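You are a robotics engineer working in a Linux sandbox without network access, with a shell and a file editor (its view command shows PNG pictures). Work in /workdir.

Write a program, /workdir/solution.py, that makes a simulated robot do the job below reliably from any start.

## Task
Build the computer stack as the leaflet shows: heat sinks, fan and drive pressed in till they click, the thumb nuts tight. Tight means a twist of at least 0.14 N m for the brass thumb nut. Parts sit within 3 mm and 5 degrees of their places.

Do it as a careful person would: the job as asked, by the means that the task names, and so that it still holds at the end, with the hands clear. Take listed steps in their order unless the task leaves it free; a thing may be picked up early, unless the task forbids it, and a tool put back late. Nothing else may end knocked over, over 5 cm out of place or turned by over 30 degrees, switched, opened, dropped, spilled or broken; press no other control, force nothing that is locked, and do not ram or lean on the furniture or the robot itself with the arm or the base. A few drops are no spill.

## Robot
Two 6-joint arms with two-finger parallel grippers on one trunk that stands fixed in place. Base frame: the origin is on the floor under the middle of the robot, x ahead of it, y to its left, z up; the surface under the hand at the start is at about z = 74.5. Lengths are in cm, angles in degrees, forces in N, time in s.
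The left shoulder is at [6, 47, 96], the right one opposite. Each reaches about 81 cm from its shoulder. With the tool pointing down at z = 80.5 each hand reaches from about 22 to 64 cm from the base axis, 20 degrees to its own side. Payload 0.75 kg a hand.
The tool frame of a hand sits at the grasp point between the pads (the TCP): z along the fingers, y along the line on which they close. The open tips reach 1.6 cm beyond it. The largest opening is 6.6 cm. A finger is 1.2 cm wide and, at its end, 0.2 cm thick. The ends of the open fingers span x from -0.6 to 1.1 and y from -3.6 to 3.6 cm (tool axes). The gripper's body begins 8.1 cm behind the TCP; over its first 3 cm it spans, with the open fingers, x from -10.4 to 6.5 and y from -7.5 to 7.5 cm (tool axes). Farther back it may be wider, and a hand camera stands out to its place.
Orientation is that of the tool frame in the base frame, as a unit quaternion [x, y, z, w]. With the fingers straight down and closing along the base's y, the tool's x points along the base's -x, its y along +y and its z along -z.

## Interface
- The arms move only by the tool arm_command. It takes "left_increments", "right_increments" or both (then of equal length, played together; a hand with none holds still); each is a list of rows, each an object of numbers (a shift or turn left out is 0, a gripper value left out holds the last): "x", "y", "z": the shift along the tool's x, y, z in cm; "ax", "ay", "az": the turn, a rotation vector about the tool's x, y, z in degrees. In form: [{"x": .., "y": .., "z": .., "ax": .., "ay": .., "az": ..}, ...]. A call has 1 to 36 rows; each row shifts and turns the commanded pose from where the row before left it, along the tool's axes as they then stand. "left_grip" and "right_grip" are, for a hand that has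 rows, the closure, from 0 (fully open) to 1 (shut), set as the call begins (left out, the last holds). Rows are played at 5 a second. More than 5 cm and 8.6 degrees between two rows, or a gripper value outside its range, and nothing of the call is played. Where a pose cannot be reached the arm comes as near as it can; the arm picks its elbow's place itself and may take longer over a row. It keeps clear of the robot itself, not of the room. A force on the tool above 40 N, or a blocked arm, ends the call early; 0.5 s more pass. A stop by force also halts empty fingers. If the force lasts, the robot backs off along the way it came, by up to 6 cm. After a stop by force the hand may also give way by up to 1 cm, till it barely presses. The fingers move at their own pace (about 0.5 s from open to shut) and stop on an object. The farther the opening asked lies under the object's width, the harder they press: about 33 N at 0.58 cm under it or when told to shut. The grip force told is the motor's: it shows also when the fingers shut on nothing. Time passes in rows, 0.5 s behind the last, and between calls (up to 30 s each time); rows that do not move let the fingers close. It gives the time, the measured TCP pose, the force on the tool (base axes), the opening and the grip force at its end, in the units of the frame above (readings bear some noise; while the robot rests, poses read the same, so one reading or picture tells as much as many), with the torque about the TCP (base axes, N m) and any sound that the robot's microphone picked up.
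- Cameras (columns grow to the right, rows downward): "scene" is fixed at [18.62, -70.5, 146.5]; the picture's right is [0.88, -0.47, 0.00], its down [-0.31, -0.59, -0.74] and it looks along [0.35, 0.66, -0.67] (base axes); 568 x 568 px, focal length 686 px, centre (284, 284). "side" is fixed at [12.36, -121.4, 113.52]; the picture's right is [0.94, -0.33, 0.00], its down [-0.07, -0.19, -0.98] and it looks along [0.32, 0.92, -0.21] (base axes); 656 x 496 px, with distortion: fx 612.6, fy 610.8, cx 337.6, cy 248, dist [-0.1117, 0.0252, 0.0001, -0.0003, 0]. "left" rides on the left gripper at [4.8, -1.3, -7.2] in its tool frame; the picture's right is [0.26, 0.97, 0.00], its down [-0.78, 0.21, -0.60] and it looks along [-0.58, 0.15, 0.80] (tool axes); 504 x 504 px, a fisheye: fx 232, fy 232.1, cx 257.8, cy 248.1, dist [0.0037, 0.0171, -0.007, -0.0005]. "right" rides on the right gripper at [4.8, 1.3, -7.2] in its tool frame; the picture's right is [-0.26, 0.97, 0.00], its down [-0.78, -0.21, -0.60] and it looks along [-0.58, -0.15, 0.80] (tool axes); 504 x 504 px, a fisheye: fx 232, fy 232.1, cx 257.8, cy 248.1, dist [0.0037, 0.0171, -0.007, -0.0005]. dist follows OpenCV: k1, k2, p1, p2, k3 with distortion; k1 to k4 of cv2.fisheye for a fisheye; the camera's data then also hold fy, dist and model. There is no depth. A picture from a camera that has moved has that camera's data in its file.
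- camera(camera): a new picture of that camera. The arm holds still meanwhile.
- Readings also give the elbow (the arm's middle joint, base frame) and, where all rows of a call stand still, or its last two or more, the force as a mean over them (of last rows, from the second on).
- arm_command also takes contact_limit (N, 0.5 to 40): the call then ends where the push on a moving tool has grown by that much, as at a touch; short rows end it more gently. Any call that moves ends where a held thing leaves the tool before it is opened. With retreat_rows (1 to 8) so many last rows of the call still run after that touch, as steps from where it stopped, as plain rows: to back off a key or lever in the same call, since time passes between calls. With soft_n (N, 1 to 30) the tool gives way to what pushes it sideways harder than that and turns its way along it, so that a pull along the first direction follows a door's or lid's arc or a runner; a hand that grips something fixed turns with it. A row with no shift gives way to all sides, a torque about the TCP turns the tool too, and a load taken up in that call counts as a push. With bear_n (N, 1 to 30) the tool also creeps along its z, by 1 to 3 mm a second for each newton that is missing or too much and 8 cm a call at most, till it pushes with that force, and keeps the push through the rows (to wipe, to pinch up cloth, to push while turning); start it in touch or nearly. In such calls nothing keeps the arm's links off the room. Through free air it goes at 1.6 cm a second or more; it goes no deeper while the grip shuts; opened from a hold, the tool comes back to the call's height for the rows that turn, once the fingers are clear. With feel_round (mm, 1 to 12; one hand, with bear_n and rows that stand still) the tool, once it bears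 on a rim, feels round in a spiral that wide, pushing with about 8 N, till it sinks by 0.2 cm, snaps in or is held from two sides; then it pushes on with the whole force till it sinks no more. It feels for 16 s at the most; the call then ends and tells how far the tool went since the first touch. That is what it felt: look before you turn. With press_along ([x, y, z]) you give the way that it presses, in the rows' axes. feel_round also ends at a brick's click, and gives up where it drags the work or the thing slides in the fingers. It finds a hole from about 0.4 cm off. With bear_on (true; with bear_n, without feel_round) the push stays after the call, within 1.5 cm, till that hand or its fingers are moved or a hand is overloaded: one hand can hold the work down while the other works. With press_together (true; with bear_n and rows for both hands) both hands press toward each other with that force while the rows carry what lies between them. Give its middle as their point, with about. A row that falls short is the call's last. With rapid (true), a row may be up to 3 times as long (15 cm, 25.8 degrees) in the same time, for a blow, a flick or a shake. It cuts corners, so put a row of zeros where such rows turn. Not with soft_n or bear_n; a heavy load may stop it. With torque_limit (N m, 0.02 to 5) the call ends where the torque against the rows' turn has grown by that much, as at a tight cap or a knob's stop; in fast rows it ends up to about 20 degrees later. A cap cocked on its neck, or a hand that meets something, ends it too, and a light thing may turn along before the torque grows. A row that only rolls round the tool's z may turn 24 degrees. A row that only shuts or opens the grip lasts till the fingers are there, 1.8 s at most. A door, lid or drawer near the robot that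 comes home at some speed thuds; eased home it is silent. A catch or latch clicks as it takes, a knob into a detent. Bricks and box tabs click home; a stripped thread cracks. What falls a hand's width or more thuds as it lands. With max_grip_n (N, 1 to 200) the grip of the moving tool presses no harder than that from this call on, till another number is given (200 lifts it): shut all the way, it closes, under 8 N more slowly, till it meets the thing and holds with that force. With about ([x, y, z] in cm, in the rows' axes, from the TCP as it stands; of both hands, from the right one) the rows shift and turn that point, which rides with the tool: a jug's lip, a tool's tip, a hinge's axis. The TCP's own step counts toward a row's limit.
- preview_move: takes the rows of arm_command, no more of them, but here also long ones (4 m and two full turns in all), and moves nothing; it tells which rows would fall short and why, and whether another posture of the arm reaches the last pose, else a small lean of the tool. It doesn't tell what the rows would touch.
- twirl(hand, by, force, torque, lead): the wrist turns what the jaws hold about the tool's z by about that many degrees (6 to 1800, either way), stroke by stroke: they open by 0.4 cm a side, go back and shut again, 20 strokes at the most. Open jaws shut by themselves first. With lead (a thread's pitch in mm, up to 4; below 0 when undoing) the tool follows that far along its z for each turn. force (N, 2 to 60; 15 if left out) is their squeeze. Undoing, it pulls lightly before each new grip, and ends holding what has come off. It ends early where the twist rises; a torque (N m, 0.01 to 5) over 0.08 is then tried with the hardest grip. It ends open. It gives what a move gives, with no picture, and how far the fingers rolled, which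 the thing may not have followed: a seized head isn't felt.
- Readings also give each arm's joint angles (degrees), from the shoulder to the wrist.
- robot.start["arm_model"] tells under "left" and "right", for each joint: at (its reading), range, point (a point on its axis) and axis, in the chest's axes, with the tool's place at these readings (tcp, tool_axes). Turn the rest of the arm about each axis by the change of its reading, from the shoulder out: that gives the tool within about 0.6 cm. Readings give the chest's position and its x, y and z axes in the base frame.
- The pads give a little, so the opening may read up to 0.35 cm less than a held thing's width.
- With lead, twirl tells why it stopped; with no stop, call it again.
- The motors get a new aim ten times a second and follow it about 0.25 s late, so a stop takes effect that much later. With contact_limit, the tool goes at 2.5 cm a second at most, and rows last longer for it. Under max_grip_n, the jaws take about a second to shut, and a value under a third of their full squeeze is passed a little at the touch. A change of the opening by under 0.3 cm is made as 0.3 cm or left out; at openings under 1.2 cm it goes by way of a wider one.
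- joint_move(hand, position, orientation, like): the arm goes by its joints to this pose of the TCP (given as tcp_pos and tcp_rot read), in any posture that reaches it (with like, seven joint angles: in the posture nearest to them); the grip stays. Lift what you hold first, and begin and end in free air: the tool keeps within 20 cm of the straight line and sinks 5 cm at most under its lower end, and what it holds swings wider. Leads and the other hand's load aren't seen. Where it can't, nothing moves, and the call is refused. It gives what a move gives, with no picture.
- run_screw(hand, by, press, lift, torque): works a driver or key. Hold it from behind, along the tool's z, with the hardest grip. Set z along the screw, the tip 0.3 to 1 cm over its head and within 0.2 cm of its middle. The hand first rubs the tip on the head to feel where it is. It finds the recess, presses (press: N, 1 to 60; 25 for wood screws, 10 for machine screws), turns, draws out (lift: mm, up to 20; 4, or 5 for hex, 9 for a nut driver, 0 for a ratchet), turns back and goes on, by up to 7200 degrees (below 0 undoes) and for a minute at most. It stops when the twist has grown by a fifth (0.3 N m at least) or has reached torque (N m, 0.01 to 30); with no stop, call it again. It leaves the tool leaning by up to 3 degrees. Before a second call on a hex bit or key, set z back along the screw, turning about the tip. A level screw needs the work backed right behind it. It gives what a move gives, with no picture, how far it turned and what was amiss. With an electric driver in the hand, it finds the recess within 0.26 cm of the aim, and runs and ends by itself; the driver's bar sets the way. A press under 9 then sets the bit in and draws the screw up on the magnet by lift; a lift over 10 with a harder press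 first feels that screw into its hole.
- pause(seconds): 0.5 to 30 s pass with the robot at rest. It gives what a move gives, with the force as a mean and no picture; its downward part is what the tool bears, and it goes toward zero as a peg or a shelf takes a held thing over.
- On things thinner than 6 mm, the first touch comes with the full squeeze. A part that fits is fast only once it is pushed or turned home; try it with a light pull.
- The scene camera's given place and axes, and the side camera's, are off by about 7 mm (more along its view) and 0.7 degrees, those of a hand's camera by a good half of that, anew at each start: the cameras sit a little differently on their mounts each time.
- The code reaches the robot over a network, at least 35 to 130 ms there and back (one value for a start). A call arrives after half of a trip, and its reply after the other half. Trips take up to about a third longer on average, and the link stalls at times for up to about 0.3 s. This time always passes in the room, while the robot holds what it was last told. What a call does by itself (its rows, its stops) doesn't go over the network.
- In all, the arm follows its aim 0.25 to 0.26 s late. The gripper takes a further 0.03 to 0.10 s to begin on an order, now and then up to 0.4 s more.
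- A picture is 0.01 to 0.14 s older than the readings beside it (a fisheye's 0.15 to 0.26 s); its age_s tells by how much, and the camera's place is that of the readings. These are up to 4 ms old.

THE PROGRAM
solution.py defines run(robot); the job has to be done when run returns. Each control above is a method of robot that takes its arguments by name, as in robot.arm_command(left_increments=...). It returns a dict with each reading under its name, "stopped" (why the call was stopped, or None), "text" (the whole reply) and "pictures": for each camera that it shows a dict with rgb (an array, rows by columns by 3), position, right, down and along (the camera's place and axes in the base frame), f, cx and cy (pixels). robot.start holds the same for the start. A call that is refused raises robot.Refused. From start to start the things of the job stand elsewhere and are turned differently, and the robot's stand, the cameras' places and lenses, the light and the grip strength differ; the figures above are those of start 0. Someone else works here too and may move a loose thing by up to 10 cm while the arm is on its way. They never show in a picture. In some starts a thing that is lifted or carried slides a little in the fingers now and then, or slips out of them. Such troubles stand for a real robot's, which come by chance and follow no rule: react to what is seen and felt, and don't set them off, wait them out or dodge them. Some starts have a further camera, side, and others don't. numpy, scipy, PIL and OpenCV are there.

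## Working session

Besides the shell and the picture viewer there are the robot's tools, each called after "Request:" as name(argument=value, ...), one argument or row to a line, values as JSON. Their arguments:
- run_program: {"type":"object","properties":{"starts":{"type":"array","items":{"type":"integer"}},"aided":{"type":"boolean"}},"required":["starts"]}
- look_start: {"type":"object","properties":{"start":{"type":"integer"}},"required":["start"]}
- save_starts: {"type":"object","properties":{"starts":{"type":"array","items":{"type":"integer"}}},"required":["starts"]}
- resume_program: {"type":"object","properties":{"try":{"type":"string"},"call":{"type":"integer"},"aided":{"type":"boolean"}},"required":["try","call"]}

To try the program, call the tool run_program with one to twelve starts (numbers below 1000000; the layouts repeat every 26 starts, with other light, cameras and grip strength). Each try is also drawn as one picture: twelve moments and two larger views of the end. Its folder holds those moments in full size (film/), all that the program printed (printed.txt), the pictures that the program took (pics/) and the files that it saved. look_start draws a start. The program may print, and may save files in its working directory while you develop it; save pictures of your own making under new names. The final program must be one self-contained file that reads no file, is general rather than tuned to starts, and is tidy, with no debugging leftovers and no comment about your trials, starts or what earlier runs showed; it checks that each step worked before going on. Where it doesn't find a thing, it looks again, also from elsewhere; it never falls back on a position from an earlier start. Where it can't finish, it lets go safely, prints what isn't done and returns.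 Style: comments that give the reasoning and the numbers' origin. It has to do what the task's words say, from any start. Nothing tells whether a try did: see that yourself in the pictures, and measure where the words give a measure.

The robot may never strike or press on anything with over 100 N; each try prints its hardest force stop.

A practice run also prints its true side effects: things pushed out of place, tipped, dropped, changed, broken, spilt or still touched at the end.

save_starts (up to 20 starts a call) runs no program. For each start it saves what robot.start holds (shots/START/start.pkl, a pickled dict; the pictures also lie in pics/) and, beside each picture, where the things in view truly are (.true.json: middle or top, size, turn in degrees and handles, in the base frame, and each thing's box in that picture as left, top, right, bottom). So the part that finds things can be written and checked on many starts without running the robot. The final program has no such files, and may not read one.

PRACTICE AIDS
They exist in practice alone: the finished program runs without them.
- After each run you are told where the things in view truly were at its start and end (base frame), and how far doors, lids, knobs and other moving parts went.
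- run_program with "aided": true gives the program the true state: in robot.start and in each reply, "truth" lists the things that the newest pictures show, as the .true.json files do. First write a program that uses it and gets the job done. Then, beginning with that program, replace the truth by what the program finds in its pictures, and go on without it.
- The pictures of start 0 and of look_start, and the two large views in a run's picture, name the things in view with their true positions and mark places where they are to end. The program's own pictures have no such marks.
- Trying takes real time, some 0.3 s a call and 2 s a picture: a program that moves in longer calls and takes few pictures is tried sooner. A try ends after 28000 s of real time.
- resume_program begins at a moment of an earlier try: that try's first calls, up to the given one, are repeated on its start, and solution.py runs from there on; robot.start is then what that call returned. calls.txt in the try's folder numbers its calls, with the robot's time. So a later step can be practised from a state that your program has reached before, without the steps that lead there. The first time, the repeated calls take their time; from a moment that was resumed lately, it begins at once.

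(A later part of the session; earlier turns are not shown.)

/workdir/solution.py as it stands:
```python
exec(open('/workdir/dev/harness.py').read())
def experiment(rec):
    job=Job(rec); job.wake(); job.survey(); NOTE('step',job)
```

```bash
cd /workdir; cat src/h_plan.py; cat dev/sim.py
```

```text
# ---------------------------------------------------------------------------
# Planning: grasps, free places and ways that touch nothing
# ---------------------------------------------------------------------------

# The left arm builds, because the boards wait on its side. With the fingers straight down
# it can work, and hover over the posts, up to this distance from its shoulder.
UPRIGHT_REACH = 57.0

# How high above a part's underside the fingers' ends take it. They stay above the sockets'
# rims (0.5 and 0.4 cm) and reach 0.5 cm below the long boards.
GRIP_HEIGHT = {MAIN: 0.95, ADDON: -0.5, PANEL: -0.45, FAN: 0.62, DRIVE: 0.62, LARGE_SINK: 0.85,
               SMALL_SINK: 0.75, LONG_SPACER: 1.9, SHORT_SPACER: 1.2, NUT: 0.5}
PLAY = 1.2   # how much wider than a thing the fingers open round it
NOWHERE = np.zeros(GRID.shape[:2], bool)


def hand_points(opening):
    """Points on the fingers and on the gripper's body, in the tool's axes."""
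    depth, along, across = np.meshgrid([0, 0.3, 0.6, 1, 1.5, 2, 2.6, 3.3, 4, 4.8, 5.6, 6.5],
                                       np.linspace(0, 1, 8), np.linspace(0, 1, 4))
    finger = np.stack([-0.12 - 0.365 * depth + along * (0.97 + 0.565 * depth),
                       opening / 2 + 0.1 * depth + across * (0.24 + 0.33 * depth),
                       TIP - depth], -1).reshape(-1, 3)
    body = np.stack(np.meshgrid(np.linspace(-10.4, 6.5, 12), np.linspace(-7.5, 7.5, 11),
                                [-8.1, -12, -16]), -1).reshape(-1, 3)
    outside = (body[:, 2] > -9) | (np.abs(body[:, 0] + 1.95) > 8)
    return np.vstack([finger, finger * (1, -1, 1), body[outside]])


def load_points(load):
    """Points on a held thing, in the tool's axes."""
    if load is None:
        return np.zeros((0, 3))
    shares = np.stack(np.meshgrid(*[np.linspace(-0.5, 0.5, 9)] * 2, [0, 1]), -1).reshape(-1, 3)
    return apply(load.pose, shares * load.kind.size)


def footprint(thing):
    return raise_heights(np.zeros(NOWHERE.shape, np.float32), thing.model, thing.pose) > 0


def distances(mask):
    """For each cell, the distance to the nearest one of a mask."""
    return cv2.distanceTransform((~mask).astype(np.uint8), cv2.DIST_L2, 5) * CELL


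class Obstacles:
    """The height of everything on the table, widened by a near, a fair and a good margin."""

    MARGINS, COSTS = (0.25, 0.5, 1.25), (40, 4, 1.5)

    def __init__(self, scene, but=(), also=()):
        self.heights = scene.floor.heights.copy()
        for thing in but:
            if not thing.on_table:
                # What a thing rests on, the rack or the peg plate, isn't in the way of its grasp.
                self.heights[(distances(footprint(thing)) < 2.5) & (self.heights < 2)] = 0
        for thing in [*scene.map.things, *also]:
            if thing not in but:
                raise_heights(self.heights, thing.model, thing.pose)
        self.layers = np.dstack([cv2.dilate(self.heights, disc(margin / CELL))
                                 for margin in self.MARGINS])

    def cost(self, tool, points):
        points = apply(tool, points)
        depths = (at_cells(self.layers, points) + TABLE - points[:, 2:]).max(0)
        return np.clip(depths / 0.3 + 0.3, 0, 1) @ self.COSTS

    def safe_height(self, tool, points):
        """The TCP's height at which the points pass 1 cm over everything."""
        points = apply(tool, points)
        return tool[2, 3] + 1.0 + (at_cells(self.layers, points)[:, 2] + TABLE - points[:, 2]).max()

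    def spots(self, kind, builder, keep_out):
        """Free places for a part, 1.5 cm apart, with a cost for crowded and for far ones."""
        room = np.minimum(distances(self.heights > 0), distances(keep_out) + 1.5)
        room = room[::6, ::6].ravel() - length(kind.size[:2]) / 2
        spots = GRID[::6, ::6].reshape(-1, 2)
        reach = np.linalg.norm(spots - builder.shoulder[:2], axis=1)
        costs = 1.5 * np.maximum(3.5 - room, 0) + np.where(reach < UPRIGHT_REACH - 1, 0, reach / 3)
        usable = (room > (0.6 if kind in BOARDS else 1.2)) & (reach > 28) & (reach < 66)
        return spots[usable], costs[usable]


class Option:
    """A pose for an arm's tool, the width between its fingers there, and its cost."""

    def __init__(self, arm, tool, width, cost):
        self.arm, self.tool, self.width, self.cost = arm, tool, width, cost

    @property
    def opening(self):
        return min(self.width + PLAY, FULL_OPENING)


def best_option(options, obstacles, limit=30):
    """The cheapest option, with the costs of its clearance and its posture; or None.

    Those two costs together must stay under the limit.
    """
    best = None
    for option in sorted(options, key=lambda option: option.cost):
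        allowed = min(limit, best.cost - option.cost) if best else limit
        if allowed <= 0:
            break
        if option.arm.reaches(option.tool):
            more = obstacles.cost(option.tool, hand_points(option.opening))
            if more < allowed:
                more += option.arm.strain(option.tool)
            if more < allowed:
                option.cost += more
                best = option
    return best


def pinch(stance, yaw, lean=0.0, side=0.0):
    """The tool's pose with the middle between the fingers' ends at a stance's origin."""
    rotation = tool_rotation(yaw, lean, side)
    # A leaning pad meets an upright side a little behind its end.
    return stance @ pose(rotation, -rotation @ (PAD_X, 0, TIP) + (
        about_z(yaw) @ (0.3 * np.sin(lean * DEG), 0, 0)))


def board_grasps(thing, builder):
    stance = thing.pose @ shift(z=GRIP_HEIGHT[thing.kind])
    if thing.kind is MAIN:
        # The board lies too flat for its edges, so it is taken by its middle port.
        for yaw, lean, side in product((0, 180), range(-32, 33, 8), range(-20, 21, 5)):
            tool = pinch(stance @ shift(-0.85, -2.1), yaw, lean, side)
            yield Option(builder, tool, 1.6, (abs(lean) + 3 * abs(side)) / 8
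                         + angle_between(tool[:3, 2], -UP) / 20)
    else:
        for yaw, lean, side in product((0, 180), range(-16, 17, 4), (0, -2.5, 2.5, -5, 5)):
            yield Option(builder, pinch(stance, yaw, lean, side), thing.kind.size[1],
                         (abs(lean) + 3 * abs(side)) / 4)


def part_grasps(thing, arms, spots, spot_costs):
    """Upright grasps of the building arm are the cheapest; all others go by way of a spot."""
    kind = thing.kind
    if thing.lying:
        # Taken with the camera's side up and set down with it low, a tube comes to stand.
        stance = pose(about_z(heading(thing.pose[:3, 2])), thing.middle - 0.15 * UP)
        for arm, yaw, lean in product(arms, (0, 180), (-35, -30, 55, 60)):
            yield Option(arm, pinch(stance, yaw, lean), kind.size[0], 8 + (lean > 0) + lean / 100)
        return
    for arm, lean in product(arms, (0, -10, *range(8, 50, 6))):
        # The part is set down with the lean with which it was taken, which adds to the reach.
        near = np.linalg.norm(spots - arm.shoulder[:2], axis=1) < (
            ARM_LENGTH - 2 + HAND_LENGTH * np.sin(abs(lean) * DEG))
        detour = 6 + abs(lean) / 10 + spot_costs[near].min(initial=40)
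        height = max(GRIP_HEIGHT[kind], 0.25 + 0.5 * np.sin(abs(lean) * DEG))
        for yaw in range(0, 360, 15):
            askew = abs(wrap(yaw, 90)) if kind.period else 0
            width = np.abs(about_z(yaw)[:2, 1]) @ kind.size[:2] if kind.period else kind.size[0]
            tool = pinch(thing.pose @ shift(z=height), yaw, lean)
            if arm is arms[0] and lean == askew == 0:
                # The wrist is to spin a nut, so that is taken near the wrist's axis.
                yield Option(arm, tool @ shift((PAD_X - 0.08) * (kind is NUT)), width, 0)
            elif askew < (20 if kind is DRIVE else 40):
                yield Option(arm, tool, width, detour + askew / 4)


def favour(options, near):
    """Adds a cost for turning away from the pose near, if one is given."""
    for option in options:
        if near is not None:
            # The trace of the turn between them is 1 + 2 cos of its angle.
            option.cost += 8 * ((near[:3, :3] * option.tool[:3, :3]).sum() < 2.9)
        yield option


def best_grasp(scene, thing, keep_out=NOWHERE, but=(), also=(), near=None):
    """The best way to take a thing, or None. Other things may be thought away, or added."""
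    arms, obstacles = scene.map.arms, Obstacles(scene, (thing, *but), also)
    if thing.kind in BOARDS:
        options = board_grasps(thing, arms[0])
    else:
        options = part_grasps(thing, arms, *obstacles.spots(thing.kind, arms[0], keep_out))
    return best_option(favour(options, near), obstacles)


def best_resting_place(scene, arm, keep_out=NOWHERE):
    """The best way to set the held thing upright on free table, or None."""
    load, obstacles, arm_at = arm.load, Obstacles(scene), arm.tool[:2, 3]
    turned = [pose(about_z(yaw)) @ inverse(load.pose) for yaw in range(0, 360, 30)]
    spots = zip(*obstacles.spots(load.kind, scene.map.arms[0], keep_out))
    return best_option((Option(arm, shift(*spot, TABLE) @ tool, arm.opening,
                               cost + length(spot - arm_at) / 15)
                        for spot, cost in spots for tool in turned), obstacles)


def seats(arm, frame, place):
    """The tool's poses that put the held part at its place, one for each turn that fits."""
    load = arm.load
    for yaw in range(0, 360, load.kind.period or 15):
        tool = frame.pose @ pose(about_z(yaw), place) @ inverse(load.pose)
        # The camera should hang over the frame's middle, from where it sees most of it.
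        aside = angle_between(tool[:3, 0] * (1, 1, 0), (frame.middle - tool[:3, 3]) * (1, 1, 0))
        option = Option(arm, tool, arm.opening - 0.3, aside / 60 * (load.kind not in BOARDS))
        option.seat = pose(about_z(yaw), place)
        yield option


def presses(arm, frame, top):
    """The tool's poses with the shut fingers' ends on a point of the frame."""
    for yaw in range(0, 360, 15):
        option = Option(arm, pinch(frame.pose @ shift(*top), yaw), -PLAY, 0)
        option.cost = angle_between(option.tool[:3, 0], arm.tool[:3, 0]) / 60
        yield option


def out_of_reach(where, builder):
    """How far the farthest post of a frame at this pose lies beyond the upright reach."""
    posts = apply(where, [(x, y, 0) for x, y in POSTS])
    return np.linalg.norm(posts[:, :2] - builder.shoulder[:2], axis=1).max() - UPRIGHT_REACH


def finished_stack(where):
    """The room that the stack will take at this pose, with 0.5 cm to spare."""
    stack = Thing(FRAME, Model(), where, True)
    stack.model.block(0, 0, 0, PLATE_TOP, 8.0, 4.7)
    stack.model.block(0, 0, 0, PANEL_LEVEL + 1.5, 7.1, 3.6)
    return stack


def lane(grasp):
    """The table over which the hand, in this grasp, is lower than the finished stack."""
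    points = apply(grasp.tool, hand_points(grasp.opening))
    low = points[points[:, 2] < TABLE + PANEL_LEVEL + 2]
    return fill_hull(np.zeros(NOWHERE.shape, np.uint8), cells(low)) > 0


def pulled(where, post, way):
    """The frame's pose after a post has been pulled some way.

    Friction acts some 7 cm from the frame's middle, so it swings in behind the post.
    """
    for step in np.tile(way / 5, (5, 1)):
        lever = where[:3, :3] @ (*post, 0)
        spin = turn(np.cross(lever, step) / (7.0 ** 2 + lever @ lever))
        where = pose(spin @ where[:3, :3], where[:3, 3] + lever + step - spin @ lever)
    return where


def in_lanes(where, gaps):
    """Whether the stack would stand in a lane. gaps holds the cells' distances from them."""
    outline = [(x, y, 0) for x in np.linspace(-7.1, 7.1, 9) for y in (-3.6, 0, 3.6)]
    return at_cells(gaps, apply(where, outline)).min() < 1.5


class Pull:
    """A straight pull on one post, until the frame is within reach and out of the lanes."""

    PLATE = np.array([(-7.5, -4.2, 0), (7.5, -4.2, 0), (7.5, 4.2, 0), (-7.5, 4.2, 0)])

    def __init__(self, frame, post, grasp, direction, gaps):
        self.grasp, self.end, self.way = grasp, frame.pose, np.zeros(3)
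        self.swept, self.parts, self.cost = np.zeros(NOWHERE.shape, np.uint8), [], np.inf
        for gone in range(1, 27):
            self.end, self.way = pulled(self.end, post, direction), direction * gone
            # The farther it goes, the less sure its turn is.
            margin = np.sign(self.PLATE) * min(0.25 * gone, 1.2)
            fill_hull(self.swept, cells(apply(self.end, self.PLATE + margin)))
            if out_of_reach(self.end, grasp.arm) < -0.8 and not in_lanes(self.end, gaps):
                self.cost = grasp.cost + gone / 2
                break
        self.swept = self.swept > 0


def plan_pull(scene, frame, gaps):
    """The best pull, with the parts that lie in its way; or None."""
    builder, pulls = scene.map.arms[0], []
    others = [(thing, footprint(thing)) for thing in scene.map.things if thing is not frame]
    fixed = (scene.floor.heights > 0) & ~grown(footprint(frame), 0.5 / CELL)
    for post in POSTS:
        rest = Thing(FRAME, Model(), frame.pose)
        rest.model.solids = frame.model.solids[(frame.model.solids[:, :2] != post).any(1)
                                               | (frame.model.solids[:, 3] < POST_TOP - 0.5)]
        obstacles = Obstacles(scene, [frame], [rest])
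        # The post is taken as low as the parts on it allow, so that the frame doesn't tip.
        level = at_cells(obstacles.heights, apply(frame.pose, (*post, 0))) + 1.0
        stance = frame.pose @ shift(*post, level)
        grasp = best_option([Option(builder, pinch(stance, yaw, lean), 0.55, lean / 8)
                             for yaw in range(0, 360, 15) for lean in range(0, 36, 5)], obstacles)
        inward = heading(builder.shoulder - frame.middle)
        for swerve in range(-100, 101, 10) if grasp and level < POST_TOP - 0.3 else ():
            pull = Pull(frame, post, grasp, about_z(inward + swerve)[:, 0], gaps)
            pull.parts = [thing for thing, cover in others if (cover & pull.swept).any()]
            pull.cost += 10 * np.count_nonzero(fixed & pull.swept) * CELL ** 2 + sum(
                {MAIN: 15, ADDON: 500, PANEL: 500}.get(thing.kind, 6) for thing in pull.parts)
            pulls.append(pull)
    return min((pull for pull in pulls if pull.cost < np.inf), key=lambda pull: pull.cost,
               default=None)
# kinematic dry run of the planning on saved maps (/tmp/maps)
exec(open('/workdir/dev/core.py').read())
from multiprocessing import Pool
class Dry(Job):
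    def __init__(s,name):
        st=pickle.load(open(f'/tmp/maps/{name}.pkl','rb')); r=Replay(name); r.Refused=KeyError
        super().__init__(r); s.out=[]; sc=s.scene; K={k.name:k for k in KINDS}; s.ims=[]
        for n,p,o,m,b in st['things']: sc.map.add(Thing(K[n],sc.models[K[n]],p,o),spread(.1,1))
        sc.floor=Floor.__new__(Floor); sc.floor.__dict__.update(st['floor'])
        class A(Arm):
            tool=property(lambda a:a.at); opening=property(lambda a:a.w)
        for a in s.arms: a.__class__=A; a.at=pose(DOWN,PARKING[a.hand]); a.w=6.6
    def follow_hints(s): pass
    def survey(s): raise KeyError
    def pick(s,t,keep_out=NOWHERE):
        g=s.plan_grasp(t,keep_out); a=g.arm; a.at,a.w=g.tool,g.width-.15
        a.load=Load(t,inverse(g.tool)@t.pose,a.w); s.scene.map.remove(t); lean=angle_between(g.tool[:3,2],-UP)
        if g.cost>3 or lean>5: s.out.append(f"{a.hand[0]}{t.kind.name[:2]}{lean:.0f}/{g.cost:.0f}")
        return a
    def set_down(s,a,keep_out=NOWHERE):
        sp=best_resting_place(s.scene,a,keep_out) or best_resting_place(s.scene,a)
        if sp is None: s.out.append('NOROOM'); a.load=None; raise Trouble('no room')
        w=sp.tool@a.load.pose; s.scene.map.add(Thing(a.load.kind,a.load.model,w,True),spread(.1,1)); a.load=None; a.at=sp.tool; s.out[-1:]=[''.join(s.out[-1:])+f'>{sp.cost:.0f}']
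    def pull(s,f,p):
        w=p.way*min(1,9/length(p.way)); f.pose=pulled(f.pose,apply(inverse(f.pose)@p.grasp.tool,(PAD_X,0,TIP))[:2],w); s.out.append(f'PULL{length(p.way):.0f}/{p.cost:.0f}')
    def do_step(s,i):
        kind,place,_=STEPS[i]
        if not i: s.ims.append(floor_im(s.scene)); s.prepare(); s.ims.append(floor_im(s.scene)); s.out.append('|')
        if s.scene.all_of(kind):
            s.fetch(kind); o=best_option(seats(s.builder,s.find(FRAME),place),Obstacles(s.scene),200); s.builder.load=None
            if o is None or o.cost>25: s.out.append(f'SEAT{i}:{o and round(o.cost)}')
        else: s.out.append(f'none{i}')
        s.scene.set_built(i+1)
def one(name):
    d=Dry(name); t0=time.time()
    for i in range(len(STEPS)):
        if not d.attempt(i): d.out.append(f'FAIL{i}'); d.scene.set_built(i+1)
    print(name,'%.0fs'%(time.time()-t0),' '.join(d.out),flush=True)
    return label(np.hstack([i[30:,60:] for i in d.ims[:2]]),name)
names=sys.argv[1:] or sorted(os.path.basename(f)[:-4] for f in glob.glob('/tmp/maps/*.pkl'))
with Pool(2) as p: grid(p.map(one,names,1),3)
```

```bash
cd /workdir; cat src/i_hands.py
```

```text
# ---------------------------------------------------------------------------
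# Looking, taking and setting down
# ---------------------------------------------------------------------------

# Places of the TCP from which the cameras see all of the work place past the fingers:
# x, y and the lean. At 21.5 cm over the table a picture covers 28 x 55 cm.
LOOKOUTS = {
    "left": [(35, 10, 0), (35, 37, 0), (45, 34, 0), (55, 36, 10), (55, 12, 16), (44, 10, 0)],
    "right": [(35, -8, 0), (35, -26, 0), (45, -22, 0), (55, -25, 14), (53, -8, 18)]}
LOOKOUT_HEIGHT = 96.0
PARKING = {"left": (24, 44, 100), "right": (24, -38, 100)}


class Hands:
    """The two arms, working one at a time in the scene."""

    def __init__(self, robot):
        self.link = Link(robot)
        self.arms = [Arm(self.link, hand) for hand in ("left", "right")]
        self.builder, self.active = self.arms[0], None
        self.scene = Scene(self.arms)
        self.rounds = 0
        self.hints = {}   # for a kind, the place round which a missing one should be sought

    def wake(self):
        """Finds where each camera sits by its own fingers, against the bare table."""
        for arm in self.arms:
            arm.synchronise()
            self.park(arm)
        for arm in self.arms[::-1]:
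            self.take_turn(arm)
            for x, y, lean in LOOKOUTS[arm.hand]:
                self.travel(arm, pose(tool_rotation(0, lean), (x, y, LOOKOUT_HEIGHT)))
                fit = Fit(Picture(self.link.shot(arm.hand)), finger_model(arm.opening),
                          inverse(arm.mount), spread(0.45, 0.3)).search()
                NOTE("track", "fingers", fit, True)  #DEV
                if fit.support > 0.6:
                    arm.mount = inverse(fit.pose)
                    break

    def park(self, arm):
        self.travel(arm, pose(DOWN, PARKING[arm.hand]))

    def take_turn(self, arm):
        if self.active not in (arm, None):
            self.park(self.active)
        self.active = arm

    def look(self, arm):
        return View(arm, self.link.shot(arm.hand))

    def look_at(self, place, yaw=0, height=13):
        """A view of a place from above, with the hand turned by yaw from its usual way."""
        arm = self.builder
        if length((place - arm.shoulder)[:2]) > UPRIGHT_REACH + 6:
            arm = min(self.arms, key=lambda arm: length(place - arm.shoulder))
        yaw += heading(place - arm.shoulder)
        self.take_turn(arm)
        self.travel(arm, pose(tool_rotation(yaw), (*place[:2], TABLE + height)
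                              + about_z(yaw) @ (2, 0, 0)), FULL_OPENING)
        return self.look(arm)

    def survey(self):
        """Looks over the whole work place, each time from slightly different places."""
        aside = about_z(137 * self.rounds) @ (3.0 * (self.rounds > 0), 0, 0)
        self.rounds += 1
        views = []
        for arm in sorted(self.arms, key=lambda arm: arm is not self.active):
            self.take_turn(arm)
            for x, y, lean in LOOKOUTS[arm.hand]:
                place = np.minimum((x, y, LOOKOUT_HEIGHT) + aside, (55, 99, 99))
                self.travel(arm, pose(tool_rotation(0, lean), place), FULL_OPENING)
                views.append(self.look(arm))
        self.scene.take_in(views)

    def follow_hints(self):
        """Searches round the places where things have gone missing. The hands must be empty."""
        while self.hints:
            kind, place = self.hints.popitem()
            for yaw in (0, 110, -110):
                if self.scene.lacks(kind):
                    self.scene.update(self.look_at(place, yaw, height=17), search=True)

    def find(self, kind):
        """A loose thing of this kind, the one that is taken most easily."""
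        def effort(thing):
            grasp = best_grasp(self.scene, thing) if kind.count > 1 else None
            return 10 * (thing.misses + thing.setbacks) + (grasp.cost if grasp else 100)

        self.follow_hints()
        for _ in range(3):
            things = [thing for thing in self.scene.all_of(kind) if thing.misses < 2]
            if things:
                return min(things, key=effort)
            self.survey()
        raise Trouble(f"no {kind.name} can be seen")

    def travel(self, arm, target, opening=None):
        """Goes up as far as needed, across and down. A load is carried low."""
        start = arm.tool
        if self.scene.floor is None:
            height = LOOKOUT_HEIGHT - 1
        else:
            obstacles = Obstacles(self.scene)
            points = np.vstack([hand_points(arm.opening), hand_points(opening or arm.opening),
                                load_points(arm.load)])
            # A spacer that someone has moved, or a frame gone missing, may stand anywhere.
            unseen = (FRAME if self.scene.lacks(FRAME) else LONG_SPACER).size[2] + 0.5
            tools = [start] + [arm.forward(joints)[0] for _, joints
                               in arm.path(arm.joints, arm.within_reach(target), 1.5)]
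            height = max(max(obstacles.safe_height(tool, points),
                             TABLE + unseen - (points @ tool[2, :3]).min()) for tool in tools)
        stops = [at_height(where, height) for where in (start, target)
                 if where[2, 3] < height - 0.2]
        if opening and opening > arm.opening + 0.3 and start[2, 3] < height - 0.2:
            self.go(arm, stops.pop(0))
        self.go(arm, *stops, target, opening=opening)

    def go(self, arm, *targets, **how):
        """A move that must neither be stopped nor lose the load."""
        done = arm.move(*targets, **how)
        if arm.load and arm.opening < arm.load.width - 0.5:
            kind, arm.load = arm.load.kind, None
            self.hints[kind] = arm.tool[:3, 3]
            self.recover(arm)
            raise Trouble(f"the {kind.name} slipped out of the fingers")
        if not done:
            self.recover(arm)
            raise Trouble("the arm was stopped")

    def recover(self, arm):
        """Rises straight up after a stop."""
        arm.move(shift(z=max(87 - arm.tool[2, 3], 1)) @ arm.tool, step=2.0, learn=0)
        arm.synchronise()

    def settle(self, arm, target, tolerance):
        """Comes down to a target in free air until the tool stands closely over it."""
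        corners = np.vstack([(PAD_X, 0, TIP), load_points(arm.load)])
        for tries, above in enumerate((0.3, 0, 0, 0, 0)):
            self.go(arm, shift(z=above) @ target, step=1.0, learn=0.6)
            misses = apply(arm.tool, corners) - apply(target, corners)
            if not above and np.linalg.norm(misses[:, :2], axis=1).max() < tolerance:
                break
        NOTE("settle", tries, np.linalg.norm(misses[:, :2], axis=1).max(), misses[0])  #DEV

    def plan_grasp(self, thing, keep_out):
        """The best grasp. Where there is none, a neighbour that is in the way is moved first."""
        scene = self.scene
        grasp = best_grasp(scene, thing, keep_out)
        if grasp:
            return grasp
        thing.setbacks += 1
        for other in sorted(scene.all_of(MAIN, *SMALL_PARTS),
                            key=lambda other: length(other.middle - thing.middle))[:5]:
            freed = other is not thing and best_grasp(scene, thing, but=[other])
            if freed and best_grasp(scene, other):
                self.relay(other, keep_out | lane(freed))
                raise Trouble(f"the {other.kind.name} was in the way")
        raise Trouble(f"the {thing.kind.name} can't be reached")

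    def approach(self, thing, keep_out):
        """Hovers over a thing and looks at it closely. Returns the grasp."""
        grasp = self.plan_grasp(thing, keep_out)
        for _ in range(3):
            arm, planned = grasp.arm, grasp.tool
            self.take_turn(arm)
            hover = Obstacles(self.scene).safe_height(planned, hand_points(FULL_OPENING))
            self.travel(arm, at_height(planned, max(hover, planned[2, 3] + 3)), FULL_OPENING)
            if not self.scene.confirm(self.look(arm), thing):
                self.hints[thing.kind] = thing.middle
                raise Trouble(f"the {thing.kind.name} isn't where it was")
            # The same grasp is kept if it is nearly as good, as it was just measured in it.
            grasp = best_grasp(self.scene, thing, keep_out, near=planned) or self.plan_grasp(
                thing, keep_out)
            if grasp.arm is arm and turn_between(planned, grasp.tool) < 20:
                return grasp
        raise Trouble(f"no grasp of the {thing.kind.name} holds good on a closer look")

    def pick(self, thing, keep_out=NOWHERE):
        """Takes a thing and lifts it clear. Returns the arm that holds it."""
        grasp, kind = self.approach(thing, keep_out), thing.kind
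        arm, up = grasp.arm, thing.pose[:3, 2] if kind is MAIN else UP
        NOTE("grasp", arm.hand, kind.name, thing.middle, grasp.cost, angle_between(grasp.tool[:3, 2], -UP))  #DEV
        if kind in (ADDON, PANEL):
            self.settle(arm, shift(z=0.4 + BOARD - GRIP_HEIGHT[kind]) @ grasp.tool, 0.1)
        else:
            top = 1.0 if thing.lying else kind.size[2] - GRIP_HEIGHT[kind]
            over = shift(*up * (top + 0.4)) @ grasp.tool
            self.go(arm, at_height(over, arm.tool[2, 3]), opening=grasp.opening, learn=0.6)
            self.go(arm, over, step=1.5, learn=0.6)
        self.go(arm, grasp.tool, step=0.6, learn=0)
        before = arm.tool
        down = before[2, 3] - grasp.tool[2, 3] < 0.3
        if down:
            arm.grip(0)
        NOTE("closed", arm.opening, grasp.width, to_twist(inverse(before) @ arm.tool), down)  #DEV
        if not (down and 0.5 * grasp.width < arm.opening < grasp.width + 0.5):
            arm.grip(grasp.opening)
            thing.setbacks += 1
            self.recover(arm)
            raise Trouble(f"the fingers missed the {kind.name}")
        self.scene.map.remove(thing)
        arm.load = Load(thing, inverse(arm.tool) @ thing.pose, arm.opening)
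        self.go(arm, shift(z=2.5) @ grasp.tool, step=1.2, learn=0)
        arm.load.inspect(self.look(arm))
        if kind is MAIN:
            # It may have been leaning on a part, and hiding it.
            self.hints |= {other: thing.middle for other in SMALL_PARTS if self.scene.lacks(other)}
        return arm

    def release(self, arm, opening, rise):
        """Takes the load off the arm's springs, opens the fingers and rises."""
        arm.move(arm.tool, learn=0)
        load, arm.load = arm.load, None
        where = arm.tool
        arm.grip(min(opening, FULL_OPENING))
        arm.move(shift(z=rise) @ where, step=1.5, learn=0)
        return load and where @ load.pose

    def set_down(self, arm, keep_out=NOWHERE):
        """Stands the held thing on free table where the building arm can take it."""
        scene, load, seen = self.scene, arm.load, None
        for _ in range(3):
            spot = best_resting_place(scene, arm, keep_out) or best_resting_place(scene, arm)
            if spot is None:
                raise Trouble(f"there is no room to set the {load.kind.name} down")
            place = spot.tool @ load.pose
            if seen is not None and length((place - seen)[:3, 3]) < 3:
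                break
            self.travel(arm, shift(z=3.6) @ spot.tool)
            view, seen = self.look(arm), place
            load.inspect(view)
            scene.update(view, search=True, reach=24)
        NOTE("rest", arm.hand, load.kind.name, place[:3, 3], spot.cost)  #DEV
        self.travel(arm, shift(z=3.6) @ spot.tool)
        self.go(arm, shift(z=0.6) @ spot.tool, step=1.5, learn=0.6)
        self.go(arm, shift(z=-0.05) @ spot.tool, step=0.3, learn=0)
        where = self.release(arm, spot.opening, 3.5)
        thing = Thing(load.kind, load.model, pose(about_z(heading(where[:3, 0])),
                                                  (*where[:2, 3], TABLE)), True)
        scene.map.add(thing, spread([0.4, 0.4, 0.02], [0.2, 0.2, 6]))

    def relay(self, thing, keep_out):
        self.set_down(self.pick(thing, keep_out), keep_out)
```

```bash
cd /workdir; cat src/j_job.py; cat dev/harness.py; cat src/doc.txt; cat build.py
```

```text
# ---------------------------------------------------------------------------
# The job
# ---------------------------------------------------------------------------

OVER_POSTS = POST_TOP + 1.3
CLEAR = TABLE + OVER_POSTS + TIP + 0.7   # a height of the TCP with the fingers over the stack
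ROLL_RANGE = 160                         # degrees either way, 15 short of the last joint's stops
TIGHT = 0.2                              # N m; the task asks for 0.14


class Job(Hands):
    """Builds the stack step by step."""

    def __init__(self, robot):
        super().__init__(robot)
        self.snaps_before = 0

    def prepare(self):
        """Brings the frame within upright reach, where it shuts no far part off."""
        scene = self.scene
        for _ in range(20):
            frame = self.find(FRAME)
            grasps = {thing: best_grasp(scene, thing) for thing in scene.all_of(*SMALL_PARTS)}
            lanes = NOWHERE.copy()
            for thing, grasp in grasps.items():
                freed = not grasp and best_grasp(scene, thing, but=[frame])
                if freed:
                    lanes |= lane(freed)
            pull, gaps = None, distances(lanes)
            if out_of_reach(frame.pose, self.builder) > 0.5 or in_lanes(frame.pose, gaps + 0.7):
                pull = plan_pull(scene, frame, gaps) or plan_pull(scene, frame, distances(NOWHERE))
            stack = finished_stack(pull.end if pull else frame.pose)
            first = (pull.parts if pull else []) + [
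                thing for thing, grasp in grasps.items()
                if grasp and not best_grasp(scene, thing, but=[frame], also=[stack])]
            NOTE("prepare", pull and (pull.way, pull.cost), [part.kind.name for part in first], lanes.any(), out_of_reach(frame.pose, self.builder))  #DEV
            if first:
                self.relay(first[0], lanes | (distances(pull.swept if pull else NOWHERE) < 1))
            elif pull:
                self.pull(frame, pull)
            else:
                return

    def pull(self, frame, pull):
        """Pulls the frame by a post, 9 cm at the most, and looks where it has got to."""
        arm, scene, grasp = self.builder, self.scene, pull.grasp
        self.take_turn(arm)
        hold = inverse(frame.pose) @ grasp.tool
        self.travel(arm, at_height(grasp.tool, CLEAR), grasp.opening)
        self.confirm_frame(self.look(arm), frame)
        tool = frame.pose @ hold
        self.go(arm, at_height(tool, TABLE + POST_TOP + TIP + 0.5), step=1.0, learn=0.6)
        self.go(arm, tool, step=1.5, learn=0)
        arm.grip(0)
        before = arm.tool
        if arm.opening > 0.15:
            arm.move(shift(*pull.way * min(1, 9 / length(pull.way))) @ tool, step=0.7, learn=0)
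        gone = arm.tool[:3, 3] - before[:3, 3]
        self.release(arm, grasp.opening, CLEAR - tool[2, 3])
        frame.pose = pulled(frame.pose, apply(hold, (PAD_X, 0, TIP))[:2], gone * (1, 1, 0))
        scene.map.loosen(frame, spread([0.8, 0.8, 0], [0, 0, 7]))
        expected = frame.pose  #DEV
        self.confirm_frame(self.look_at(frame.middle), frame)
        NOTE("pulled", gone, to_twist(inverse(expected) @ frame.pose))  #DEV

    def confirm_frame(self, view, frame):
        if not self.scene.confirm(view, frame):
            self.hints[FRAME] = frame.middle
            raise Trouble("the frame isn't where it was")

    def touched(self, frame):
        """The frame stands loose, so each touch may have shifted it a little."""
        self.scene.map.loosen(frame, spread([0.12, 0.12, 0], [0, 0, 0.8]))

    def fetch(self, kind):
        """Gets a part into the building hand, by way of the table where need be."""
        for _ in range(4):
            arm = self.pick(self.find(kind))
            if arm is self.builder and arm.load.sits_well:
                return
            self.set_down(arm)
        raise Trouble(f"the {kind.name} couldn't be taken upright")

    def sight(self, frame, seat):
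        """Looks at the frame and the held part, and returns the tool's pose with that seated."""
        arm, view = self.builder, self.look(self.builder)
        self.scene.update(view, reach=24)
        if frame.misses or frame not in self.scene.map.things:
            self.hints[FRAME] = frame.middle
            raise Trouble("the frame isn't where it was")
        if not (arm.load.inspect(view) and arm.load.sits_well):
            raise Trouble(f"the {arm.load.kind.name} has slid in the fingers")
        return frame.pose @ seat @ inverse(arm.load.pose)

    def insert(self, frame, place, entry):
        """Lowers the held part into its place, and returns the tool's pose there."""
        arm, kind = self.builder, self.builder.load.kind
        option = best_option(seats(arm, frame, place), Obstacles(self.scene), 200)
        if option is None:
            raise Trouble(f"the {kind.name} can't be brought to its place as it is held")
        NOTE("seat", kind.name, option.cost)  #DEV
        above, depth = shift(z=OVER_POSTS - place[2]), entry - place[2]
        lookout = above @ option.tool
        if kind in BOARDS:
            # A board hides what is under it, so the frame is looked at from beside it.
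            lookout = min((shift(*side * lookout[:3, 1] * (1, 1, 0)) @ lookout
                           for side in (-11, 11)), key=lambda where: length(arm.wrist(where)))
        self.travel(arm, lookout)
        tool = self.sight(frame, option.seat)
        if kind is NUT:
            # It goes on with the wrist wound back, so that the first stroke is a long one.
            spin = pose(about_z(ROLL_RANGE - arm.posture(tool)[5] / DEG))
            option.seat = option.seat @ spin
            tool = frame.pose @ option.seat @ inverse(arm.load.pose)
        if kind in BOARDS or entry < POST_TOP:
            self.go(arm, above @ tool, step=2.5)
        for attempt in range(7):
            if attempt or kind not in SPACERS:
                self.go(arm, shift(z=depth + 1.0) @ tool, step=1.5, learn=0.3 * (not attempt))
                tool = self.sight(frame, option.seat)
            # After two misses the aim circles round, in case the pictures mislead.
            aim = shift(*about_z(137 * attempt) @ (0.03 * attempt * (attempt > 1), 0, 0)) @ tool
            self.settle(arm, shift(z=depth + 0.25) @ aim, 0.07)
            if self.lower(aim, depth):
                return aim
            self.touched(frame)
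        self.go(arm, shift(z=depth + 1.0) @ tool, step=1.5, learn=0)
        raise Trouble(f"the {kind.name} doesn't go into its place")

    def lower(self, tool, depth):
        """Goes down in stages, as long as the part follows. Returns whether it is down."""
        arm = self.builder
        # The tool ends up to 0.15 cm from its aim; a part that sits on a post's tip or on a
        # rim holds it at least 0.35 cm higher. A nut stops at the start of the thread.
        stages = [(depth - 0.9, 0.28), (depth - 1.6, 0.5), (0.05, 0.5)] if depth > 2 else [
            (0, 0.5 if arm.load.kind in (NUT, PANEL) else 0.3)]
        for height, allowed in stages:
            self.go(arm, shift(z=height) @ tool, step=0.35 if height > depth - 1 else 0.9,
                    push=5 * (not height), learn=0)
            NOTE("gap", arm.load.kind.name, arm.tool[2, 3] - tool[2, 3] - height, allowed)  #DEV
            if arm.tool[2, 3] - tool[2, 3] > height + allowed:
                return False
        return True

    def put_in(self, index):
        """Fetches a step's part and leaves it in its place. A nut is given its first turn."""
        arm, (kind, place, entry) = self.builder, STEPS[index]
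        frame = self.find(FRAME)
        self.fetch(kind)
        if frame not in self.scene.map.things:
            raise Trouble("the frame isn't where it was")
        self.snaps_before = self.link.snaps
        self.insert(frame, place, entry)
        self.touched(frame)
        self.scene.set_built(index + 1)
        if kind is NUT:
            arm.load = None
            self.stroke()
        self.release(arm, arm.opening + 1.0, CLEAR - arm.tool[2, 3])
        arm.grip(FULL_OPENING)

    def check_seat(self, index):
        """Looks whether a step's part sits in its place."""
        kind, place, _ = STEPS[index]
        frame = self.find(FRAME)
        for yaw in (None, 0, 120, -120):
            view = self.look(self.builder) if yaw is None else self.look_at(frame.middle, yaw)
            if self.scene.confirm(view, frame):
                in_camera, others = inverse(view.camera) @ frame.pose, frame_model()
                for other, at, _ in STEPS[:index]:
                    others.include(other.model, *at, weight=0)
                fit = Fit(view.picture, kind.model, in_camera @ shift(*place), spread(0.15, 1.5),
                          [(others, in_camera)]).search()
                NOTE("check", kind.name, fit)  #DEV
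                if fit.support > 0.35:
                    return
        NOTE("trouble", "unseen", kind.name)  #DEV

    def press_home(self, index):
        """Presses on a part's top with the shut fingers, ever harder, until it snaps."""
        arm, (kind, place, _), frame = self.builder, STEPS[index], self.find(FRAME)
        option = best_option(presses(arm, frame, np.add(place, kind.size[2] * UP)),
                             Obstacles(self.scene), 200)
        self.take_turn(arm)
        self.travel(arm, at_height(option.tool, CLEAR), 0)
        self.go(arm, shift(z=0.6) @ option.tool, step=1.5, learn=0.6)
        for push in (12, 20, 26, 31, 36):
            done = arm.move(option.tool, step=0.3, push=push, learn=0)
            NOTE("gap", "press", arm.tool[2, 3] - option.tool[2, 3], push, arm.reading("force"))  #DEV
            if self.link.snaps > self.snaps_before or not done:
                break
        self.go(arm, at_height(option.tool, CLEAR), step=1.5, learn=0)
        self.touched(frame)
        if self.link.snaps == self.snaps_before:
            raise Trouble(f"the {kind.name} didn't click")

    def centre_on(self, nut, offset):
        """Winds the wrist back and brings the open fingers round a nut on its post.

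        The nut comes to lie offset cm from the wrist's axis. Returns where it is.
        """
        arm = self.builder
        arm.move(arm.tool, learn=0)
        arm.roll(arm.reading("joint angles")[-1] - ROLL_RANGE, 23, opening=2.9)
        view = self.look(arm)
        fit = Fit(view.picture, NUT.model, inverse(view.camera) @ shift(*nut),
                  spread([0.2, 0.2, 0.1], 0.5)).search()
        NOTE("check", "nut", fit)  #DEV
        if fit.support > 0.33:
            nut = (view.camera @ fit.pose)[:3, 3]
        # The fingers' ends stay midway between the panel and the nut's top.
        rotation = tool_rotation(heading(arm.tool[:3, 0]) + 180)
        tool = pose(rotation, nut + (0.55 + TIP) * UP - offset * rotation[:, 0])
        for _ in range(4):
            if length((arm.tool - tool)[:3, 3] * (1, 1, 0.7)) < 0.11:
                break
            arm.move(tool, step=0.7, learn=0.3)
        NOTE("centred", nut, apply(inverse(arm.tool), nut))  #DEV
        return nut

    def stroke(self):
        """Turns the nut as far as the wrist goes. Returns whether it ran freely all the way."""
        arm = self.builder
        done = arm.roll(arm.reading("joint angles")[-1] + ROLL_RANGE, 20, opening=0, feed=0.1,
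                        torque_limit=0.1)
        NOTE("gap", "roll", arm.tool[:3, 3], arm.reading("joint angles")[-1], arm.reading("wrist_torque")[2], arm.opening)  #DEV
        return done

    def screw_down(self, index):
        """Runs a nut down, stroke by stroke, and tightens it."""
        arm, frame = self.builder, self.find(FRAME)
        nut = apply(frame.pose, STEPS[index][1]) + 0.25 * UP
        self.take_turn(arm)
        wound = arm.posture(pose(DOWN, nut + (0.55 + TIP) * UP))
        wound[5] = ROLL_RANGE * DEG
        tool = arm.forward(wound)[0]
        self.travel(arm, at_height(tool, CLEAR), 2.9)
        self.go(arm, shift(z=1.0) @ tool, step=1.0, learn=0.6)
        for _ in range(12):
            nut = self.centre_on(nut, 0.06)
            if not self.stroke():
                nut = self.centre_on(nut, 0.3)
                if self.tighten():
                    break
            nut = nut - 0.045 * UP
        else:
            self.release(arm, 2.9, CLEAR - arm.tool[2, 3])
            raise Trouble("the thumb nut doesn't get tight")
        self.last_nut = nut  #DEV
        self.release(arm, 2.9, CLEAR - arm.tool[2, 3])
        self.scene.map.loosen(frame, NUDGE)
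        arm.grip(FULL_OPENING)

    def tighten(self):
        """Turns slowly, with the nut in the pads' middle. Returns whether it resisted."""
        arm = self.builder
        return not arm.roll(45, 2.5, opening=0, torque_limit=TIGHT) and arm.opening > 1.5

    def do_step(self, index):
        kind = STEPS[index][0]
        if self.scene.built == index:
            if not index or out_of_reach(self.find(FRAME).pose, self.builder) > 1.5:
                self.prepare()
            self.put_in(index)
        self.check_seat(index)
        if kind in SNAPPING and self.link.snaps == self.snaps_before:
            self.press_home(index)
        if kind is NUT:
            self.screw_down(index)
            self.check_seat(index)

    def empty_hands(self):
        for arm in self.arms:
            if arm.load:
                self.set_down(arm)

    def attempt(self, index):
        """Tries a step until it is done, six times at the most. Returns whether it is."""
        for _ in range(6):
            try:
                self.empty_hands()
                self.do_step(index)
                return True
            except Trouble as trouble:
                print(f"{STEPS[index][0].name}: {trouble}")
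                NOTE("trouble", str(trouble))  #DEV
        return False

    def build(self, first=0):
        if not first:  #DEV
          self.wake(); self.survey()  #DEV
        for index in range(first, len(STEPS)):
            NOTE("step", self, index)  #DEV
            if not self.attempt(index):
                print("not done:", ", ".join(kind.name for kind, _, _ in STEPS[index:]))
                break
        self.empty_hands()
        self.park(self.active)


def run(robot):
    Job(robot).build()
# development harness: solution.py execs this; src is snapshotted at the start of each try
exec(open('/workdir/dev/core.py').read())
sys.path.insert(0,'/workdir/dev'); from rec import Rec
import traceback,resource
os.makedirs('fits',exist_ok=True)
_log=open('notes.txt','w'); _S=dict(n=0,t=0,pic=-1,truth=None,job=None)
def _f(x):
    if isinstance(x,Fit): return 'sup %.2f exp %.0f sur %.0f'%(x.support,x.expected,x.surprise)
    if isinstance(x,float) or isinstance(x,np.floating): return '%.2f'%x
    if isinstance(x,list) and x and isinstance(x[0],Fit): return '(%.2f %.2f)'%(x[0].support,x[1].support)
    if isinstance(x,np.ndarray) and x.shape==(6,): return str(x[:3])+str((x[3:]/DEG).round(1))
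    return str(x)
def NOTE(tag,*a):
    if tag=='call':
        r=a[1]; _S['t']=r['time']; extra=[l for l in r['text'].split('\n') if not l.startswith(('left','right','chest','time','truth'))]
        if not(extra or r['stopped']): return
        a=(a[0],r['stopped'],' | '.join(extra)[:400])
    rec=_S['rec']; n=len(rec.log)-1
    if tag=='step':
        _states[n]=snapshot(a[0]); pickle.dump(_states,open('states.pkl','wb')); a=a[1:]
    if tag in('load','check') or (tag=='track' and (not a[2] or (a[0]=='frame' and a[1].pose[2,3]<24))):
        try: cv2.imwrite(f'fits/{n:04d}_{tag}_{a[0].replace(" ","")}.jpg',label(draw([a[1]],300,gain=1.3),f'{n} {tag} {a[0][:7]} {a[1].support:.2f}'))
        except Exception as e: pass
    if tag=='check': a=a+(a[1].twist,)
    line=f"{n} t{_S['t']:.0f} {tag} "+' '.join(_f(x) for x in a)
    _log.write(line+'\n'); _log.flush()
_states={}
def snapshot(job):
    sc=job.scene
    return pickle.dumps(dict(arms=[{k:getattr(a,k) for k in('offsets','mount','command','bias','tint')} for a in job.arms],
        things=[(t.kind.name,t.pose,t.on_table,t.misses,t.setbacks) for t in sc.map.things],cov=sc.map.covariance,floor=sc.floor.__dict__,
        built=sc.built,hints={k.name:v for k,v in job.hints.items()},active=job.active and job.active.hand,rounds=job.rounds))
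def restore(rec,state=True):
    job=Job(rec); job.link.readings=rec.now
    if not state: return job
    S=pickle.load(open(f'/workdir/runs/{RESUME[0]}/states.pkl','rb')); st=pickle.loads(S[max(k for k in S if k<=RESUME[1]+1)]); sc=job.scene
    for a,d in zip(job.arms,st['arms']): a.__dict__.update(d)
    K={k.name:k for k in KINDS}
    for n,p,o,m,b in st['things']:
        t=Thing(K[n],sc.models[K[n]],p,o); t.misses,t.setbacks=m,b; sc.map.things.append(t)
    sc.map.covariance=st['cov']; sc.floor=Floor.__new__(Floor); sc.floor.__dict__.update(st['floor'])
    sc.set_built(st['built']); job.hints={K[k]:v for k,v in st['hints'].items()}
    job.active={a.hand:a for a in job.arms}.get(st['active']); job.rounds=st['rounds']
    return job
_run=run
def run(robot):
    rec=_S['rec']=Rec(robot)
    if 'RESUME' in globals():
        old=pickle.load(open(f'/workdir/runs/{RESUME[0]}/log.pkl','rb'))[0][2]
        for p in old['pictures'].values(): p['rgb']=cv2.imdecode(p['rgb'],1)[...,::-1]
        rec.now=robot.start; rec.start=old; rec.log=[('start',{},old)]+[('skip',{},{})]*RESUME[1]
    t0=time.time(); c0=time.process_time()
    try: (globals().get('experiment') or _run)(rec)
    except Exception: traceback.print_exc(file=sys.stdout)
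    print('calls',len(rec.log),'sim %.0f real %.0f cpu %.0f mem %d'%(_S['t'],time.time()-t0,time.process_time()-c0,resource.getrusage(0).ru_maxrss//1024))
    rec.save()
"""Builds the computer stack as the leaflet shows it.

The hand cameras map the table. Edge models of the parts, fitted to the pictures,
give the parts' poses and at the same time the errors of the arms. The left arm
pulls the frame within its reach and builds; parts that lie too far off are first
set down nearer. Each part is measured in the fingers before it goes in.
"""
# concatenates src/*.py into a self-contained program; usage: build.py [out]
import glob,sys,re
parts=[open('/workdir/src/doc.txt').read()]
for f in sorted(glob.glob('/workdir/src/*.py')):
    parts.append(''.join(l for l in open(f) if not l.rstrip().endswith('#DEV')))
text=parts[0].rstrip()+'\n\n'+'\n\n\n'.join(p.strip('\n') for p in parts[1:])+'\n'
assert 'NOTE(' not in text
for n,l in enumerate(text.split('\n')):
    if len(l)>100: print('long line',n+1,l[:60])
compile(text,'solution.py','exec')
open(sys.argv[1] if len(sys.argv)>1 else '/workdir/solution.py','w').write(text); print(len(text.split('\n')),'lines')
```

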